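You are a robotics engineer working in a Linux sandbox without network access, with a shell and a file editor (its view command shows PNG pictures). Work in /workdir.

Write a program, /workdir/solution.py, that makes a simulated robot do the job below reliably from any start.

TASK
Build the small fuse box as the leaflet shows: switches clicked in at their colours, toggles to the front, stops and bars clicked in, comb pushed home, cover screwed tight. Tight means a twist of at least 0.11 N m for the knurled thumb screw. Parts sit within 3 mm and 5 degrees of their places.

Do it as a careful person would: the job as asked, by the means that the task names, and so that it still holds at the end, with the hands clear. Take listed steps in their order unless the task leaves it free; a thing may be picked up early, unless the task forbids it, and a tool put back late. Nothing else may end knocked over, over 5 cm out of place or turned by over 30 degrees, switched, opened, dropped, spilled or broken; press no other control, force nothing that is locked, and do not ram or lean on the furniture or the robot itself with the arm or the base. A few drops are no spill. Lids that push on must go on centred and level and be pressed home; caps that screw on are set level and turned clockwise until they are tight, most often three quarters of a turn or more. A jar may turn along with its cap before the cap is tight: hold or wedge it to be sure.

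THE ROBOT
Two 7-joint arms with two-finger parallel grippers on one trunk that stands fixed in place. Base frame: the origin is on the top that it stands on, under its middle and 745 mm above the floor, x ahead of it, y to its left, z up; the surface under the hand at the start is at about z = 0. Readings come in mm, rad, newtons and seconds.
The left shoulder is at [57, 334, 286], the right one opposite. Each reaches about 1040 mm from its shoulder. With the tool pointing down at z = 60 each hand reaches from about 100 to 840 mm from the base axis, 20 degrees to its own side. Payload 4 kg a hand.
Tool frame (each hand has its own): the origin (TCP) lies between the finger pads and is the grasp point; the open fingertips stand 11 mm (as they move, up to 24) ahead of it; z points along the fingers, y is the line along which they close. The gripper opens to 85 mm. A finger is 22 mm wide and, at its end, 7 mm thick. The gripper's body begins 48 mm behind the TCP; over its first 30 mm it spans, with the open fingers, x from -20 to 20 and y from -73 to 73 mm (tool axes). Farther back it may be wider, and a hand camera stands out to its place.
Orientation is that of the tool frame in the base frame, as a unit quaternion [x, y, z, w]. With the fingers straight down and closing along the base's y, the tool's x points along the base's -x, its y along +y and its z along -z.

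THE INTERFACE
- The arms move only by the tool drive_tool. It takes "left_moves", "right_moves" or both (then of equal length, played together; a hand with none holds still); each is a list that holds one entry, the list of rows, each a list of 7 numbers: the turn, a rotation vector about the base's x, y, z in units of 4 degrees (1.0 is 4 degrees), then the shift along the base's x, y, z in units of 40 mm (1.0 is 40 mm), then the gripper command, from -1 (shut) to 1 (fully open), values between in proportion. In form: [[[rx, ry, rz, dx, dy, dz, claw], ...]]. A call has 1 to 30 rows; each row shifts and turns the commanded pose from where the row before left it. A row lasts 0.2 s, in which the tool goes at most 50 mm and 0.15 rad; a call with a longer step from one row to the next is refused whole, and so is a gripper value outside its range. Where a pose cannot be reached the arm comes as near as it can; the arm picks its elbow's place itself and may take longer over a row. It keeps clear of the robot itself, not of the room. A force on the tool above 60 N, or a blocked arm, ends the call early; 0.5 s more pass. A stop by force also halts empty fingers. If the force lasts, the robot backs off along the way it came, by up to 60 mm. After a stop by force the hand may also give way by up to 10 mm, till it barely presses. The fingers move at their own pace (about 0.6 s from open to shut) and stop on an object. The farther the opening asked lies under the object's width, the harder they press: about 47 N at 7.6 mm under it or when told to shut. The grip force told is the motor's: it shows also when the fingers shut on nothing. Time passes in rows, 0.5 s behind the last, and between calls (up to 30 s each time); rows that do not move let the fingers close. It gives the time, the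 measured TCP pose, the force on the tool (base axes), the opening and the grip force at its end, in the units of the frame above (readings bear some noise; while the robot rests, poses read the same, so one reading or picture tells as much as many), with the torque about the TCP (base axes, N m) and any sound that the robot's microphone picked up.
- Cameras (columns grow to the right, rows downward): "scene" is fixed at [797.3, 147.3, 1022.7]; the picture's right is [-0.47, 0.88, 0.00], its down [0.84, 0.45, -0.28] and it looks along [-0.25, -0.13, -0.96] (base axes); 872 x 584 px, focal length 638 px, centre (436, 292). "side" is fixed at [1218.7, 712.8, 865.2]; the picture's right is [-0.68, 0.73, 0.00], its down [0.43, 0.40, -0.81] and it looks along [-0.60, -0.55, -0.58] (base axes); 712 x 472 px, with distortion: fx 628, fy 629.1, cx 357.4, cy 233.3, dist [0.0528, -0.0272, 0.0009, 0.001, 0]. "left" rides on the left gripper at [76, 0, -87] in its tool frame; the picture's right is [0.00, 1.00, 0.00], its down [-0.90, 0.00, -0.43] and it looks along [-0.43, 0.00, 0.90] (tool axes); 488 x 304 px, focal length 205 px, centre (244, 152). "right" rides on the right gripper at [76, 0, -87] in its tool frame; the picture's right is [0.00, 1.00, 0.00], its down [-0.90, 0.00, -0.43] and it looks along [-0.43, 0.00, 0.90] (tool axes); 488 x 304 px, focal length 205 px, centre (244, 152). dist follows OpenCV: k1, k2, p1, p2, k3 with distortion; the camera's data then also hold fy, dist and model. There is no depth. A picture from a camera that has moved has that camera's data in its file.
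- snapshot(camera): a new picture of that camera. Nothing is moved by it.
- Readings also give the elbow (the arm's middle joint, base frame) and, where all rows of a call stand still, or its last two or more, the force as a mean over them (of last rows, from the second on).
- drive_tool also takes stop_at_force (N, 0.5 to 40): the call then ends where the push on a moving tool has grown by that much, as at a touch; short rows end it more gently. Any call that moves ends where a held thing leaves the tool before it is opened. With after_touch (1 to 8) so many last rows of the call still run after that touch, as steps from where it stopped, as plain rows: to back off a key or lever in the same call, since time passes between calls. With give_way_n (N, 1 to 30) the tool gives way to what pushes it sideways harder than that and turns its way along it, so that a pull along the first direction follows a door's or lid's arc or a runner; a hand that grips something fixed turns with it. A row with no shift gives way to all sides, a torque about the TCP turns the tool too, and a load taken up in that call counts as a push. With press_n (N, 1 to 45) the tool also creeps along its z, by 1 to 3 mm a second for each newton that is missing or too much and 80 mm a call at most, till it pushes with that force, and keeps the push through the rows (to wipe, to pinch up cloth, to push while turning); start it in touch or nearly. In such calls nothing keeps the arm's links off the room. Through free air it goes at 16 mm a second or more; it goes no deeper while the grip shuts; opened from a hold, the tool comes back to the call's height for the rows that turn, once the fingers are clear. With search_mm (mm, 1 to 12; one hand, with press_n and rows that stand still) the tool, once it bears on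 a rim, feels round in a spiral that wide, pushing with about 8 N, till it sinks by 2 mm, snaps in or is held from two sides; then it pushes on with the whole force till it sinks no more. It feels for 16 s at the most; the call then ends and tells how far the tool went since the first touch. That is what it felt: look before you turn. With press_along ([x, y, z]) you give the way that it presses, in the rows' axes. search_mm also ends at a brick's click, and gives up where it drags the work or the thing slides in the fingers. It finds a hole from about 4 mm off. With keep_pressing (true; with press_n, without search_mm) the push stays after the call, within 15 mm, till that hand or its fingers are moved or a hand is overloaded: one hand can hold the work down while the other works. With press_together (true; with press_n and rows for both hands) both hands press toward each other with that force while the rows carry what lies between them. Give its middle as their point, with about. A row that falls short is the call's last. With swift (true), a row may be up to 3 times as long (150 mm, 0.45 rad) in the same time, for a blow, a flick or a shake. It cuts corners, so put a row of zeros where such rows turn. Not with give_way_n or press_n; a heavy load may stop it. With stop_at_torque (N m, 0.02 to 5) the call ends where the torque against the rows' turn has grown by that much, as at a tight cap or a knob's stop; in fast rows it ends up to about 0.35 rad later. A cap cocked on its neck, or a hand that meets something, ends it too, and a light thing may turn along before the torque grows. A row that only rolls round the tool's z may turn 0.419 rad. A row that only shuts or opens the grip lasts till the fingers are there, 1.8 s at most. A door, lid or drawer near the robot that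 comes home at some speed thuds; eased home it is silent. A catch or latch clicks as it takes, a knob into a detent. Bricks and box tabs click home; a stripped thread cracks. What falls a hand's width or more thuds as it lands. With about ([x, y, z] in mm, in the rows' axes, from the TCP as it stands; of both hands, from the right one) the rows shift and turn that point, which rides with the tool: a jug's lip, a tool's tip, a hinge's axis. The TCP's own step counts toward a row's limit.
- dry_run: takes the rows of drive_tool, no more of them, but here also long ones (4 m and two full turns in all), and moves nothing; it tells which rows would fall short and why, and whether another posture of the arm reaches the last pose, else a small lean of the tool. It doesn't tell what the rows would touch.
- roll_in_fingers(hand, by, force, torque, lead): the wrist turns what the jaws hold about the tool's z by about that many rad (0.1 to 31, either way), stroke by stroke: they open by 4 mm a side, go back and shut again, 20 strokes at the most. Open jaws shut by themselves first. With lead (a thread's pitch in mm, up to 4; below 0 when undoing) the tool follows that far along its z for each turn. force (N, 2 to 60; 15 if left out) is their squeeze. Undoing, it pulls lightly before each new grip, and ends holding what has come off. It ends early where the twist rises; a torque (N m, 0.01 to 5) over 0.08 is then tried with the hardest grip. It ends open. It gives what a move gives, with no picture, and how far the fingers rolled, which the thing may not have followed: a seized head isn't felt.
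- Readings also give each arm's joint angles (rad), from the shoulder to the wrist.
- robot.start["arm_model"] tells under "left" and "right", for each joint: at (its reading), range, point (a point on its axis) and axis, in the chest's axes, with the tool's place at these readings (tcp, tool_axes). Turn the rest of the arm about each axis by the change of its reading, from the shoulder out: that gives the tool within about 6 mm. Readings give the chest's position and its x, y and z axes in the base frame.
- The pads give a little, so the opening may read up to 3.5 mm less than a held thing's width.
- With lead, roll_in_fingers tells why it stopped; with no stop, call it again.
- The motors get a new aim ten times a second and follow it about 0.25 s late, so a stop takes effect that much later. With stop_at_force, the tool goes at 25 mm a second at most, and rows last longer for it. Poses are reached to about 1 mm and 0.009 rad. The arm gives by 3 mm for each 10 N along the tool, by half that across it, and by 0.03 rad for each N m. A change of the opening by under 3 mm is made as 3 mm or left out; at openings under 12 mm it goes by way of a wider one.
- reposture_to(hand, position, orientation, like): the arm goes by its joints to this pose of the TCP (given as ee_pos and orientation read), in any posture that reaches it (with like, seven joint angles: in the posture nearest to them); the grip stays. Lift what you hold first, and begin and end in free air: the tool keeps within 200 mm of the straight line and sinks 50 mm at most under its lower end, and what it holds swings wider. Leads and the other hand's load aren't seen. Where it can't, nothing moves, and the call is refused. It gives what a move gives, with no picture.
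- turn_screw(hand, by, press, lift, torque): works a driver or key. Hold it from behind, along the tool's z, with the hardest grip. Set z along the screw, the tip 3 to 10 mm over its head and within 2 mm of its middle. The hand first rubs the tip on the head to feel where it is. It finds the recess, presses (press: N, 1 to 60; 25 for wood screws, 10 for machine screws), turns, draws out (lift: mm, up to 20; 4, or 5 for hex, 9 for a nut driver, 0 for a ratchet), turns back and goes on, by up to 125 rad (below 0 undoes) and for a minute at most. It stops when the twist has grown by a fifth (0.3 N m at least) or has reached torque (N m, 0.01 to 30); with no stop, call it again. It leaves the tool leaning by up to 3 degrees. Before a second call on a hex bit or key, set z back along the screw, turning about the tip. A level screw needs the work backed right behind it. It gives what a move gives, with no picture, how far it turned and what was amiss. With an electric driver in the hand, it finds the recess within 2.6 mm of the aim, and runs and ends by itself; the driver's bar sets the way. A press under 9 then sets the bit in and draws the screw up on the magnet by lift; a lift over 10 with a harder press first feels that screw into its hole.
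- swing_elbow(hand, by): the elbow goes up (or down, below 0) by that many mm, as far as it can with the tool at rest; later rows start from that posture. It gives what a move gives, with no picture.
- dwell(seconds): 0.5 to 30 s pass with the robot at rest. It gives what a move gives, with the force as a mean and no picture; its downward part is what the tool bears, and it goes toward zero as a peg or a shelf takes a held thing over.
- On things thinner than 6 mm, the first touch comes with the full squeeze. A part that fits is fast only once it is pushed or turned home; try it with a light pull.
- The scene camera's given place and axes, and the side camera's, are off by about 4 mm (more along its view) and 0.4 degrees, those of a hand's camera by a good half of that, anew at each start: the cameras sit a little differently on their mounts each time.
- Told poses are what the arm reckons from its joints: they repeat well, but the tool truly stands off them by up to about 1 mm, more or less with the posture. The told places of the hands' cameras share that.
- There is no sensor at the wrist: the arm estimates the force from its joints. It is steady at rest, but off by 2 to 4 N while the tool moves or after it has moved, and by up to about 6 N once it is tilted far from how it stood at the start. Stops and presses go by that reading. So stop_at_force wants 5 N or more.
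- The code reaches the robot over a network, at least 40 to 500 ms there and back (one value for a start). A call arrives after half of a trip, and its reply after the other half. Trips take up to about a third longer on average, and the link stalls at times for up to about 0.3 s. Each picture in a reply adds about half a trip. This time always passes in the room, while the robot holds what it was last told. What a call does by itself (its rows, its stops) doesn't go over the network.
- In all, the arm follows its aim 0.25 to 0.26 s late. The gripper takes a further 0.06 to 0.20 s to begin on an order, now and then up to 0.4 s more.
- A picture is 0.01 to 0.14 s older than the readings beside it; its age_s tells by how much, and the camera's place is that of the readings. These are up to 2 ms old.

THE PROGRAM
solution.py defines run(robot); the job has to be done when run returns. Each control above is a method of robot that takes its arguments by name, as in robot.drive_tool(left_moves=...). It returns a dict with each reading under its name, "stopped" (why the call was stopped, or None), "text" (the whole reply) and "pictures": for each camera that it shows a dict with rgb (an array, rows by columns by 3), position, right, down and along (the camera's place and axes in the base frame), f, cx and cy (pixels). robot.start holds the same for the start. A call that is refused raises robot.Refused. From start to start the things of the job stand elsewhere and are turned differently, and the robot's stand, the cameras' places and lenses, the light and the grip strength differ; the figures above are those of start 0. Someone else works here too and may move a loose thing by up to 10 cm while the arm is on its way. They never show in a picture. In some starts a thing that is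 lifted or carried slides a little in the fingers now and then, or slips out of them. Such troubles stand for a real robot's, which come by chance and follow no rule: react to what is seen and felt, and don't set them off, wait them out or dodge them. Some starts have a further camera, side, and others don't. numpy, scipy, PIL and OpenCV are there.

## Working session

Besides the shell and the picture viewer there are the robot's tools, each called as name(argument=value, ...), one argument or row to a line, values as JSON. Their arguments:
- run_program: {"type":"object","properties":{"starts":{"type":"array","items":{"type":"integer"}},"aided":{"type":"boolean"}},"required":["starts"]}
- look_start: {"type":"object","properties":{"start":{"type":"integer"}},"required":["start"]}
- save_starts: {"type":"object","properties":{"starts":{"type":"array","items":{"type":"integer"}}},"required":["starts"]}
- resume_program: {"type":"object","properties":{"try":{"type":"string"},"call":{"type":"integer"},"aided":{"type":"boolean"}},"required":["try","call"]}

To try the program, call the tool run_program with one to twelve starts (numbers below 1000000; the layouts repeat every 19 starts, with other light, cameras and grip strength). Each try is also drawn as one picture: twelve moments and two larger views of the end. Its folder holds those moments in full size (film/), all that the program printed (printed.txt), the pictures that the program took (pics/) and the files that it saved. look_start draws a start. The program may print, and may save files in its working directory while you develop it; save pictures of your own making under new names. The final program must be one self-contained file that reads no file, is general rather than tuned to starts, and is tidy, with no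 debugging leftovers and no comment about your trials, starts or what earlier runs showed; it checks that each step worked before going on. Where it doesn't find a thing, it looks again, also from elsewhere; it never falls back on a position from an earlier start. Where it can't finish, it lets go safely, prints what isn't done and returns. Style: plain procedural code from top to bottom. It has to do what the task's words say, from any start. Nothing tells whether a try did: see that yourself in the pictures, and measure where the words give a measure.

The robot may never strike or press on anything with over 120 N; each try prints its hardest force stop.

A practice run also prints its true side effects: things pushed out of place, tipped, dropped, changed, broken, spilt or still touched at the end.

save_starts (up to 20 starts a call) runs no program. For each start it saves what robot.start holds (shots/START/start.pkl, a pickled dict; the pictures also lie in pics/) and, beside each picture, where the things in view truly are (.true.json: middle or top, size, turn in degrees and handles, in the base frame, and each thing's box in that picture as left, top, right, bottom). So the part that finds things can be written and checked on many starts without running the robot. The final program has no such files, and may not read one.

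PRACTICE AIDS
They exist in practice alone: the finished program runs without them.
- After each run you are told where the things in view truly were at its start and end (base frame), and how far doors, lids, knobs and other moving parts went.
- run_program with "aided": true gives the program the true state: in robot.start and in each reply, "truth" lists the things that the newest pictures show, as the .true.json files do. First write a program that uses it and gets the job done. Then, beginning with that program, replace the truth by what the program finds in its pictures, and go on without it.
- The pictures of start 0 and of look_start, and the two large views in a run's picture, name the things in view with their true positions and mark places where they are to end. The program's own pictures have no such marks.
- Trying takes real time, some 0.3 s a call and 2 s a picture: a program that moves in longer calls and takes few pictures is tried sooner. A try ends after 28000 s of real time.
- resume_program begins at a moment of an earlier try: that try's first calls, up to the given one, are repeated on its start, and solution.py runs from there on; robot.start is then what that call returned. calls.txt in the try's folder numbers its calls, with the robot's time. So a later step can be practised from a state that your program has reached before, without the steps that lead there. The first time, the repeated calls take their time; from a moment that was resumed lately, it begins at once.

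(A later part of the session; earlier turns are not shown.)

```bash
cd /workdir; for f in src/*.py; do echo "#### $f"; cat $f; done
```

```text
#### src/00_head.py
"""Builds the small fuse box as its leaflet shows."""

from types import SimpleNamespace

import cv2
import numpy as np
from scipy.spatial.transform import Rotation

#### src/05_colours.py
COLOURS = ["white", "grey", "dark", "red", "orange", "yellow", "purple", "blue", "green", "brass", "copper", "steel", "wood", "slate"]

#### src/10_geometry.py
# ---------------------------------------------------------------- geometry

def turn(vector):
    """Rotation matrix of a rotation vector."""
    return cv2.Rodrigues(np.asarray(vector, float).reshape(3, 1))[0]


def turn_vector(matrix):
    return Rotation.from_matrix(matrix[:3, :3]).as_rotvec()


def pose_of(matrix=None, place=(0, 0, 0)):
    pose = np.eye(4)
    if matrix is not None:
        pose[:3, :3] = matrix
    pose[:3, 3] = place
    return pose


def shift(x=0.0, y=0.0, z=0.0):
    return pose_of(None, (x, y, z))


def about_x(degrees):
    return pose_of(turn([np.radians(degrees), 0, 0]))


def about_y(degrees):
    return pose_of(turn([0, np.radians(degrees), 0]))


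def about_z(degrees):
    return pose_of(turn([0, 0, np.radians(degrees)]))


def inverse(pose):
    back = pose[:3, :3].T
    return pose_of(back, -back @ pose[:3, 3])


def apply(pose, points):
    return np.asarray(points, float) @ pose[:3, :3].T + pose[:3, 3]


def unit(vector):
    return vector / np.maximum(np.linalg.norm(vector, axis=-1, keepdims=True), 1e-12)


def placed(pose, place):
    """The same orientation at another place."""
    return pose_of(pose[:3, :3], place)


def raised(pose, height):
    """The same pose at another height."""
    return placed(pose, (pose[0, 3], pose[1, 3], height))


def gap_between(a, b):
    """Distance in mm and angle in degrees between two poses."""
    angle = np.linalg.norm(turn_vector(a[:3, :3] @ b[:3, :3].T))
    return np.linalg.norm(a[:3, 3] - b[:3, 3]), np.degrees(angle)


def heading(vector):
    return np.degrees(np.arctan2(vector[1], vector[0]))


POINT_DOWN = about_y(180)
#### src/20_arm.py
# ---------------------------------------------------------------- the arms

HANDS = ("left", "right")
OPEN = 85.0
LEAST_ELBOW_BEND = 0.25
MOST_ELBOW_LEAN = 1.0

state = SimpleNamespace()


def command(name, **arguments):
    """One call of the robot; its readings are kept."""
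    reply = getattr(state.robot, name)(**arguments)
    state.readings.update(reply)
    return reply


def tool(hand):
    matrix = Rotation.from_quat(state.readings[hand + "_orientation"]).as_matrix()
    return pose_of(matrix, state.readings[hand + "_ee_pos"])


def joints(hand):
    return np.array(state.readings[hand + "_joint angles"])


def force(hand):
    return np.array(state.readings[hand + "_wrist_force"])


def opening(hand):
    return state.readings[hand + "_grip_width"]


def other(hand):
    return "left" if hand == "right" else "right"


def chain(hand, angles):
    """Tool pose, joint points and joint axes of an arm at these joint angles."""
    model = state.arms[hand]
    matrix, offset = np.eye(3), state.chest
    points, axes = [], []
    for point, axis, change in zip(model["point"], model["axis"], angles - model["at"]):
        points.append(matrix @ point + offset)
        axes.append(matrix @ axis)
        matrix = matrix @ turn(axis * change)
        offset = points[-1] - matrix @ point
    pose = pose_of(matrix @ model["tool_axes"].T, matrix @ model["tcp"] + offset)
    return pose, np.array(points), np.array(axes)


def elbow_lean(points):
    """Angle by which the elbow is swung out of its highest place."""
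    reach = unit(points[5] - points[1])
    return abs(np.arctan2(np.cross(reach, [0, 0, 1]) @ (points[3] - points[1]),
                          ([0, 0, 1] - reach * reach[2]) @ (points[3] - points[1])))


def follow(hand, angles, poses):
    """Joint angles after following the poses as the arm does, and the worst strain on the way.

    Strain is 0 in an easy posture, about 1 at a joint's limit and infinite out of reach.
    """
    low, high = state.arms[hand]["range"].T + [[0.02], [-0.02]]
    low[3] = LEAST_ELBOW_BEND
    strain = 0.0
    for goal in poses:
        for _ in range(14):
            pose, points, axes = chain(hand, angles)
            error = np.r_[(goal[:3, 3] - pose[:3, 3]) / 400, turn_vector(goal @ inverse(pose))]
            if np.abs(error).max() < 0.004:
                break
            jacobian = np.c_[np.cross(axes, pose[:3, 3] - points) / 400, axes].T
            for _ in range(2):
                step = jacobian.T @ np.linalg.solve(jacobian @ jacobian.T + 1e-4 * np.eye(6), error)
                jacobian[:, ((angles >= high) & (step > 0)) | ((angles <= low) & (step < 0))] = 0
            angles = np.clip(angles + step * min(1, 0.4 / (np.abs(step).max() + 1e-9)), low, high)
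        else:
            return angles, np.inf
        lean = elbow_lean(points)
        if lean > MOST_ELBOW_LEAN:
            return angles, np.inf
        room = np.minimum(angles - low, high - angles)
        strain = max(strain, np.clip(1 - room / 0.25, 0, 1).sum() + max(0, lean - 0.5))
    return angles, strain


def posture_for(hand, goal):
    """Easy joint angles for a pose, whatever the arm's present posture, and their strain."""
    shoulder = chain(hand, joints(hand))[1][1]
    angles = np.array([0, 0.6, 0, 1.6, 0, 0.94, 0.0])
    angles[0] = np.radians(heading(goal[:3, 3] - shoulder)) * state.arms[hand]["axis"][0, 2]
    start = chain(hand, angles)[0]
    angles = best_laps(hand, angles, start, goal)[1]
    return follow(hand, angles, [goal])


def between(start, goal, laps=0, step=45.0, turn_step=0.14):
    """Poses on the straight way to the goal, with so many further laps about the tool's axis."""
    axis = np.cross(start[:3, 2], goal[:3, 2])
    swing = unit(axis) * np.arctan2(np.linalg.norm(axis), start[:3, 2] @ goal[:3, 2])
    twist = turn_vector((turn(swing) @ start[:3, :3]).T @ goal[:3, :3])[2] + 2 * np.pi * laps
    way = goal[:3, 3] - start[:3, 3]
    count = int(max(np.linalg.norm(way) / step, np.hypot(np.linalg.norm(swing), twist) / turn_step)) + 1
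    return [pose_of(turn(swing * part) @ start[:3, :3] @ turn([0, 0, twist * part]), start[:3, 3] + way * part)
            for part in np.arange(1, count + 1) / count]


def best_laps(hand, angles, start, goal):
    """The way round that strains the arm least: laps, end angles and strain."""
    twist = turn_vector(start[:3, :3].T @ goal[:3, :3])[2]
    best = None
    for laps in (0, -1 if twist > 0 else 1):
        end, strain = follow(hand, angles, between(start, goal, laps, 120, 0.4))
        if best is None or strain + 0.5 < best[2]:
            best = laps, end, strain
        if strain < 1.2:
            break
    return best


def drive(hand, poses, width=None, **options):
    """Play the poses as rows. Gives the last reply."""
    if width is not None:
        state.width[hand] = width
    claw = float(np.clip(2 * state.width[hand] / OPEN - 1, -1, 1))
    for first in range(0, len(poses), 30):
        rows, last = [], state.aim[hand]
        for pose in poses[first:first + 30]:
            rotation = np.degrees(turn_vector(pose[:3, :3] @ last[:3, :3].T)) / 4
            rows.append([*map(float, rotation), *map(float, (pose[:3, 3] - last[:3, 3]) / 40), claw])
            last = pose
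        reply = command("drive_tool", **{hand + "_moves": [rows]}, **options)
        cut_short = reply["stopped"] or "out of reach" in reply["text"]
        state.aim[hand] = tool(hand) if cut_short or "press_n" in options else last
        if cut_short:
            break
    return reply


def move(hand, *goals, width=None, step=45.0, **options):
    """Go straight from one goal to the next."""
    poses, start, angles = [], state.aim[hand], joints(hand)
    for goal in goals:
        laps, angles, _ = best_laps(hand, angles, start, goal)
        poses += between(start, goal, laps, step)
        start = goal
    return drive(hand, poses, width, **options)


def settle(hand, goal, width=None, step=45.0):
    """Go to a goal in free air and take out what the arm stands off its aim."""
    move(hand, goal, width=width, step=step)
    for _ in range(2):
        distance, angle = gap_between(tool(hand), goal)
        if distance < 0.5 and angle < 0.3:
            break
        state.aim[hand] = tool(hand)
        move(hand, goal)
    return gap_between(tool(hand), goal)[0] < 2.5


def set_fingers(hand, width):
    return drive(hand, [state.aim[hand]], width)


def take_over(robot):
    start = robot.start
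    state.robot, state.readings = robot, dict(start)
    state.chest = np.array(start["chest position"], float)
    state.arms = {hand: {key: np.array(value, float) for key, value in start["arm_model"][hand].items()}
                  for hand in HANDS}
    for model in state.arms.values():
        model["axis"] = unit(model["axis"])
    state.aim = {hand: tool(hand) for hand in HANDS}
    state.width = {hand: OPEN for hand in HANDS}
#### src/30_shapes.py
# ---------------------------------------------------------------- shapes made of blocks

def block(colour, x, y, z, frame=None, is_round=False):
    """A box between the given bounds, or the upright cylinder that fills them."""
    bounds = np.array([x, y, z], float)
    pose = shift(*bounds.mean(axis=1))
    return (pose if frame is None else frame @ pose), np.abs(bounds[:, 1] - bounds[:, 0]) / 2, is_round, colour


def disc(colour, x, y, radius, z, frame=None):
    return block(colour, (x - radius, x + radius), (y - radius, y + radius), z, frame, True)


def span(middle, width):
    return middle - width / 2, middle + width / 2


def shape_of(blocks):
    poses, halves, rounds, colours = zip(*blocks)
    return SimpleNamespace(poses=np.array(poses), halves=np.array(halves), rounds=np.array(rounds),
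                           colours=np.array([COLOURS.index(colour) for colour in colours]))


def joined(items):
    """One shape in the base frame from (shape, pose) pairs."""
    return SimpleNamespace(poses=np.concatenate([pose @ shape.poses for shape, pose in items]),
                           halves=np.concatenate([shape.halves for shape, _ in items]),
                           rounds=np.concatenate([shape.rounds for shape, _ in items]),
                           colours=np.concatenate([shape.colours for shape, _ in items]))


def cast(shape, eye, rays):
    """Distance, block number (-1 for none) and surface normal of what each unit ray hits first."""
    offsets = shape.poses[:, :3, 3] - eye
    aside = (offsets ** 2).sum(axis=1)[:, None] - (offsets @ rays.T) ** 2
    blocks, numbers = np.nonzero(aside < (shape.halves ** 2).sum(axis=1)[:, None])
    axes, halves, rounds = shape.poses[blocks, :3, :3], shape.halves[blocks], shape.rounds[blocks]
    start = np.einsum("bi,bij->bj", -offsets, shape.poses[:, :3, :3])[blocks]
    way = np.einsum("pi,pij->pj", rays[numbers], axes) + 1e-12
    enter = (-np.sign(way) * halves - start) / way
    leave = (np.sign(way) * halves - start) / way
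    flat = (way[:, :2] ** 2).sum(axis=1)
    nearest = -(start[:, :2] * way[:, :2]).sum(axis=1) / flat
    chord = nearest ** 2 - ((start[:, :2] ** 2).sum(axis=1) - halves[:, 0] ** 2) / flat
    chord = np.sign(chord) * np.sqrt(np.abs(chord))
    enter[rounds, :2], leave[rounds, :2] = (nearest - chord)[rounds, None], (nearest + chord)[rounds, None]
    depth = enter.max(axis=1)
    hits = np.flatnonzero((depth < leave.min(axis=1)) & (depth > 0))
    hits = hits[np.argsort(-depth[hits])]
    side = enter[hits].argmax(axis=1)
    facing = -np.eye(3)[side] * np.sign(way[hits])
    curved = rounds[hits] & (side < 2)
    facing[curved] = unit((start[hits] + way[hits] * depth[hits, None])[curved] * [1, 1, 0])
    distance, found, normals = np.full(len(rays), 1e6), np.full(len(rays), -1), np.zeros((len(rays), 3))
    distance[numbers[hits]], found[numbers[hits]] = depth[hits], blocks[hits]
    normals[numbers[hits]] = np.einsum("pij,pj->pi", axes[hits], facing)
    return distance, found, normals


def spread(length, spacing):
    """Evenly spread places between -1 and 1 on a stretch of this length."""
    count = max(1, int(round(length / spacing)))
    return (np.arange(count) + 0.5) * 2 / count - 1


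def edge_points(shape, eye, spacing):
    """Points on all edges and outlines of the blocks, seen or not: places, directions, block numbers."""
    places, directions, numbers = [], [], []
    for number, (pose, half, is_round) in enumerate(zip(shape.poses, shape.halves, shape.rounds)):
        lines, points, tangents = [], [], []
        if is_round:
            angles = np.pi * spread(max(2 * np.pi * half[0], 8 * spacing), spacing)
            ring = np.c_[np.cos(angles), np.sin(angles), 0 * angles]
            for level in (1, -1) if half[2] > 0.5 else (1,):
                points.append((ring + [0, 0, level]) * half)
                tangents.append(np.cross([0, 0, 1], ring))
            seen_from = apply(inverse(pose), eye)
            aside = np.arccos(min(1, half[0] / np.hypot(*seen_from[:2])))
            for angle in np.radians(heading(seen_from)) + np.array([aside, -aside]):
                lines.append((2, np.array([np.cos(angle), np.sin(angle), 0])))
        else:
            signs = [(1, -1) if size > 0.5 else (1,) for size in half]
            lines = [(axis, np.roll([0, a, b], axis)) for axis in range(3)
                     for a in signs[(axis + 1) % 3] for b in signs[(axis + 2) % 3]]
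        for axis, corner in lines:
            if half[axis] > 0.4 * spacing:
                along = spread(2 * half[axis], spacing)[:, None] * np.eye(3)[axis]
                points.append((corner + along) * half)
                tangents.append(0 * along + np.eye(3)[axis])
        if points:
            places.append(apply(pose, np.concatenate(points)))
            directions.append(np.concatenate(tangents) @ pose[:3, :3].T)
            numbers.append(np.full(len(places[-1]), number))
    return np.concatenate(places), np.concatenate(directions), np.concatenate(numbers)


#### src/35_parts.py
# ---------------------------------------------------------------- the kit (mm; y to the back, z up from the foot)

PLATE_TOP, RAIL_TOP, RAIL_Y = 21.8, 29.2, 5.0
POST_X, POST_TOP = 113.3, 69.0
POCKET_X, POCKET_Y = 50.0, 76.0
RIB_TOP, COMB_X = 37.0, 27.0
NOTCH, SHOULDER, NOSE_TOP = 5.7, 43.6, 65.7
COVER_TOP, HANDLE_Y = 50.0, -39.0
SWITCH_ROW = [("red", 36), ("dark", 36), ("orange", 18), ("yellow", 18), ("yellow", 18), ("orange", 18),
              ("purple", 18), ("purple", 18)]
SWITCH_X = np.cumsum([width for _, width in SWITCH_ROW]) - [width / 2 for _, width in SWITCH_ROW] - 90


def switch_blocks(colour, width):
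    side, top = span(0, width - 0.5), span(NOSE_TOP, 0.4)
    blocks = [block("grey", side, (-42.5, 42.5), (NOTCH, SHOULDER)),
              block("grey", side, (-42.5, -18.2), (0, NOTCH + 1)),
              block("grey", side, (18.2, 42.5), (0, NOTCH + 1)),
              block("grey", side, (-22.4, 22.4), (SHOULDER - 1, NOSE_TOP)),
              block(colour, span(0, width - 2.6), (10.2, 21.1), top),
              block("dark", span(0, width - 4.6), (-16.9, -0.9), top),
              block(colour, span(0, width - 5), (-15.8, -9.4), (NOSE_TOP, 73.5)),
              block(colour, span(0, width - 2.6), span(-22.4, 0.4), (48.4, 64.5))]
    for x in np.arange(9 - width / 2, width / 2, 18):
        for end in (1, -1):
            blocks.append(disc("steel", x, 33.1 * end, 3.3, span(SHOULDER, 0.2)))
            blocks.append(block("dark", span(x, 9), span(42.5 * end, 0.2), (17.4, 23.5)))
    return blocks


def stop_blocks():
    side = span(0, 7.7)
    return [block("slate", side, (-24, 24), (NOTCH, 33.7)),
            block("slate", side, (-24, -18.2), (0, NOTCH + 1)), block("slate", side, (18.2, 24), (0, NOTCH + 1))]


def bar_blocks(colour):
    return [block(colour, (-40, 40), (-7, 7), (0, 12)), block("brass", span(0, 73.8), span(0, 7.4), (11, 21.2))]


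def comb_blocks():
    return [block("slate", span(0, 131), (-11.5, -0.4), (0, 13.2)),
            block("copper", span(0, 127), (-4.3, -0.6), span(13.2, 0.6)),
            *[block("copper", span(18 * tooth, 4.3), (-1, 11.3), (5.8, 7.2)) for tooth in range(-3, 4)]]


def screw_blocks():
    return [disc("dark", 0, 0, 11, (12, 26)), disc("dark", 0, 0, 2.5, (0, 13))]


def holder_blocks():
    return [block("wood", (-12, 12), (-12, 12), (0, 12)), disc("dark", 0, 0, 2.8, span(12, 0.2))]


def cover_blocks():
    lid, wall, paint = (COVER_TOP - 2.5, COVER_TOP), (0, COVER_TOP), span(COVER_TOP, 0.2)
    blocks = [block("white", (-125, 125), (-95, RAIL_Y - 23.3), lid),
              block("white", (-125, 125), (RAIL_Y + 23.3, 95), lid),
              block("white", span(0, 58), span(HANDLE_Y, 10), (COVER_TOP - 1, 67)),
              block("yellow", (-96.2, -74.3), (-70.8, -51.4), paint)]
    for end in (1, -1):
        blocks += [block("white", (90.4 * end, 125 * end), (-95, 95), lid),
                   block("white", (122.5 * end, 125 * end), (-95, 95), wall),
                   block("white", (-125, 125), (92.5 * end, 95 * end), wall),
                   disc("dark", POST_X * end, RAIL_Y, 3.1, paint)]
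    return blocks


def base_blocks():
    paint, rim = span(PLATE_TOP, 0.2), (PLATE_TOP, 26.2)
    blocks = [block("wood", (-130, 130), (-99, 99), (0, 16.2)),
              block("white", span(0, 250.3), span(0, 190.4), (15, PLATE_TOP)),
              block("steel", span(0, 204.7), span(RAIL_Y, 34.8), (RAIL_TOP - 1.2, RAIL_TOP))]
    blocks += [block(colour, span(x, width - 3.4), (52.9, 59.3), paint)
               for x, (colour, width) in zip(SWITCH_X, SWITCH_ROW)]
    blocks += [block("dark", span(25 * slot, 13.7), span(RAIL_Y, 4.6), span(RAIL_TOP, 0.2))
               for slot in np.arange(-3.5, 4)]
    blocks += [block("white", span(x, 5.7), (-89, -39.5), (PLATE_TOP, RIB_TOP)) for x in (-35, 18, 71)]
    for colour, end in (("blue", -1), ("green", 1)):
        pocket = shift(POCKET_X * end, POCKET_Y)
        guide = shift(COMB_X + 68.5 * end, -39.6) @ about_z(4.7 * end)
        blocks += [block(colour, (-41, 41), (-8, 8), span(PLATE_TOP, 0.6), pocket),
                   block("white", span(0, 3.3), (-35.4, 0), (PLATE_TOP, 44.3), guide),
                   disc("white", POST_X * end, RAIL_Y, 5.9, (PLATE_TOP, POST_TOP)),
                   disc("brass", POST_X * end, RAIL_Y, 3.4, span(POST_TOP, 0.2))]
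        for side in (1, -1):
            blocks += [block(colour, (-43.5, 43.5), (7.6 * side, 10.3 * side), rim, pocket),
                       block(colour, (40.8 * side, 43.5 * side), (-10.3, 10.3), rim, pocket),
                       disc("steel", 108.2 * end, 77.2 * side, 3.7, span(PLATE_TOP, 0.6))]
    return blocks


def fingertip(width):
    """How far the fingertips stand ahead of the TCP at this opening."""
    return np.sqrt(57.4 ** 2 - (width / 2 - 5.5) ** 2) - 32.8


def gripper_blocks(width):
    """The hand in its tool frame."""
    tip, inner = fingertip(width), width / 2
    knuckle = np.array([65 + 0.12 * width, -66 - 0.3 * width])
    blocks = [block("dark", (-20, 20), (-42, 42), (-105, -48)), disc("dark", 0, 0, 40, (-175, -102)),
              block("dark", (-56, -30), (-18, 18), (-124, -86)), block("dark", (63, 100), (-21, 21), (-120, -92)),
              block("dark", (35, 70), (-8, 8), (-128, -105))]
    for side in (about_z(0), about_z(180)):
        blocks += [block("dark", (-11, 11), (inner, inner + 7), (tip - 37, tip), side),
                   block("dark", (-9, 9), (inner + 6, inner + 13), (tip - 40, tip - 6), side),
                   block("dark", (-14, 14), (inner + 3, inner + 21), (tip - 52, tip - 36), side)]
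        for start, end, across in (([inner + 25, tip - 44], knuckle - [7, 0], 14), ([inner + 8, tip - 46], [13, -80], 20)):
            way = np.subtract(end, start)
            link = side @ shift(0, *start) @ about_x(heading(way))
            blocks.append(block("dark", (-across, across), (-3, np.hypot(*way)), (-7, 7), link))
    return blocks
```

```bash
cd /workdir; cat dev/L.py; echo ------; cat dev/D.py; echo -----; cat solution.py; echo ----
```

```text
"""loads all src files into one namespace, with dev helpers"""
import glob,os,pickle,sys,json
for _f in sorted(glob.glob('/workdir/src/*.py')):
    exec(compile(open(_f).read(),_f,'exec'),globals())
np.set_printoptions(precision=2, suppress=True, linewidth=170)
def hp(yaw,tilt=0,p=(0,0,0),roll=0): return shift(*p)@about_z(yaw)@about_y(-tilt)@about_x(roll)@POINT_DOWN
def brief(h, tag=''):
    S=state.readings
    extra = [l[:200] for l in S['text'].split('\n') if not l.startswith(('left', 'right', 'chest', 'clock', 'truth'))]
    print(tag, f't={S["clock"]}', tool(h)[:3,3], 'err',tool(h)[:3,3]-state.aim[h][:3,3], 'F', force(h), 'T', S[h+'_ft_torque'], 'w', S[h+'_grip_width'], S[h+'_finger_force'], extra)
def dlook(h,target,dist,yaw,tilt,safe=170,roll=0):
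    R=hp(yaw,tilt,roll=roll)
    p=np.array(target)-dist*R[:3,:3]@[-0.25,0,0.968]-R[:3,:3]@[76,0,-87]
    T=placed(R,p); a=state.aim[h]
    move(h,raised(a,max(safe,a[2,3])),raised(T,max(safe,p[2])),T)
    e=tool(h)[:3,3]-p
    print('look',h,p.round(),'err',e,np.degrees(turn_vector(tool(h)@inverse(T))))
    return command('snapshot',camera=h)
def tr(*names):
    for t in state.readings.get('truth') or []:
        if any(n in t['name'] for n in names): print('   T',t['name'],t['centre'],t['yaw'],t['tilt'],{k:v for k,v in t.items() if k not in('name','centre','size','yaw','tilt','box','foot_top_z')} or '')
def snap(c='scene'): return command('snapshot',camera=c)
def carry(h,T,safe=170,**k):
    a=state.aim[h]; move(h,raised(a,max(safe,a[2,3])),raised(T,max(safe,T[2,3])),**k); settle(h,T)
def short(h,tag=''):
    S=state.readings
    extra = [l[:160] for l in S['text'].split('\n') if not l.startswith(('left_', 'right_', 'chest', 'clock', 'truth')) and 'joints allow' not in l]
    print(tag, tool(h)[:3,3], 'e',(tool(h)[:3,3]-state.aim[h][:3,3]).round(1), 'F', force(h), 'w', S[h+'_grip_width'], extra or '')
------
"""offline helpers"""
from L import *
from PIL import Image
def loadpic(f):
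    f=f.replace('.png','')
    c=json.load(open(f+'.json'));c={k:(np.array(v) if isinstance(v,list) else v) for k,v in c.items()}
    c['rgb']=np.array(Image.open(f+'.png').convert('RGB'));c['file']=f;return c
def proj0(c,P):
    d=np.asarray(P)-c['position'];z=d@c['along']
    return np.stack([c['cx']+c['f']*(d@c['right'])/z,c['cy']+c['f']*(d@c['down'])/z],-1)
def ortho(c,T,ext,s=4,grid=10,gamma=1):
    """plane z=0 of frame T, ext=(x0,x1,y0,y1); image x right, y up"""
    xs=np.arange(ext[0],ext[1],1/s);ys=np.arange(ext[3],ext[2],-1/s)
    X,Y=np.meshgrid(xs,ys);uv=proj0(c,apply(T,np.stack([X,Y,0*X],-1))).astype(np.float32)-0.5
    im=cv2.remap(c['rgb'],uv[...,0],uv[...,1],cv2.INTER_CUBIC)
    im=(255*(im/255.)**gamma).astype(np.uint8)
    for x in range(int(np.ceil(ext[0]/grid))*grid,int(ext[1]),grid):
        u=int(round((x-ext[0])*s));im[::4,min(u,im.shape[1]-1)]=(0,255,255) if x%(5*grid) else (255,0,255)
        if x%(2*grid)==0: cv2.putText(im,str(x),(u+1,10),0,0.35,(255,0,0),1)
    for y in range(int(np.ceil(ext[2]/grid))*grid,int(ext[3]),grid):
        v=int(round((ext[3]-y)*s));im[min(v,im.shape[0]-1),::4]=(0,255,255) if y%(5*grid) else (255,0,255)
        if y%(2*grid)==0: cv2.putText(im,str(y),(0,v-1),0,0.35,(255,0,0),1)
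    return im
def show(ims,cols=2,out='/workdir/pics/v.png'):
    h=max(i.shape[0] for i in ims);w=max(i.shape[1] for i in ims)
    M=np.zeros((h*((len(ims)+cols-1)//cols),w*min(cols,len(ims)),3),np.uint8)
    for k,i in enumerate(ims): M[(k//cols)*h:(k//cols)*h+i.shape[0],(k%cols)*w:(k%cols)*w+i.shape[1]]=i
    Image.fromarray(M).save(out)
def pics(run,cam): return sorted(glob.glob(glob.glob(f'/workdir/runs/{run:03d}_*')[0]+f'/pics/*_{cam}.png'))
-----
import sys; sys.path.insert(0, '/workdir/dev')
from L import *
def run(robot):
    take_over(robot)
    h='left'
    move('right', hp(0,0,(400,-450,300)))
    B=shift(442.6,-60.3,11)@about_z(90)
    for k,(src,ex,ey) in enumerate([((467,175),0,0),((467,243),1.5,1.2),((350,115),2.5,0)]):
        P=shift(*src,9)@about_z(90)
        G=shift(4 if k==2 else 0,0,SHOULDER+3+22)@POINT_DOWN
        carry(h,shift(0,0,40)@P@G,width=60)
        settle(h,P@G); set_fingers(h,0); short(h,'grip')
        S=B@shift(SWITCH_X[k]+ex,RAIL_Y+ey,RAIL_TOP-NOTCH)
        carry(h,shift(0,0,9)@S@G); short(h,'above'); snap(h)
        for z in np.r_[6:-12:-1.5]:
            move(h,shift(0,0,z)@S@G); short(h,f'z{z}')
            if 'click' in state.readings['text']: break
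        move(h,shift(0,0,0)@S@G); short(h,'rest'); snap(); tr(['main','earth trip','orange'][k],'base')
        move(h,shift(0,0,2)@S@G); short(h,'pull')
        move(h,shift(0,0,0)@S@G)
        move(h,S@shift(-ex,-ey,0)@G); short(h,'slide'); snap(); tr(['main','earth trip','orange'][k],'base')
        set_fingers(h,60); move(h,shift(0,0,50)@S@G); snap(h)
----
```

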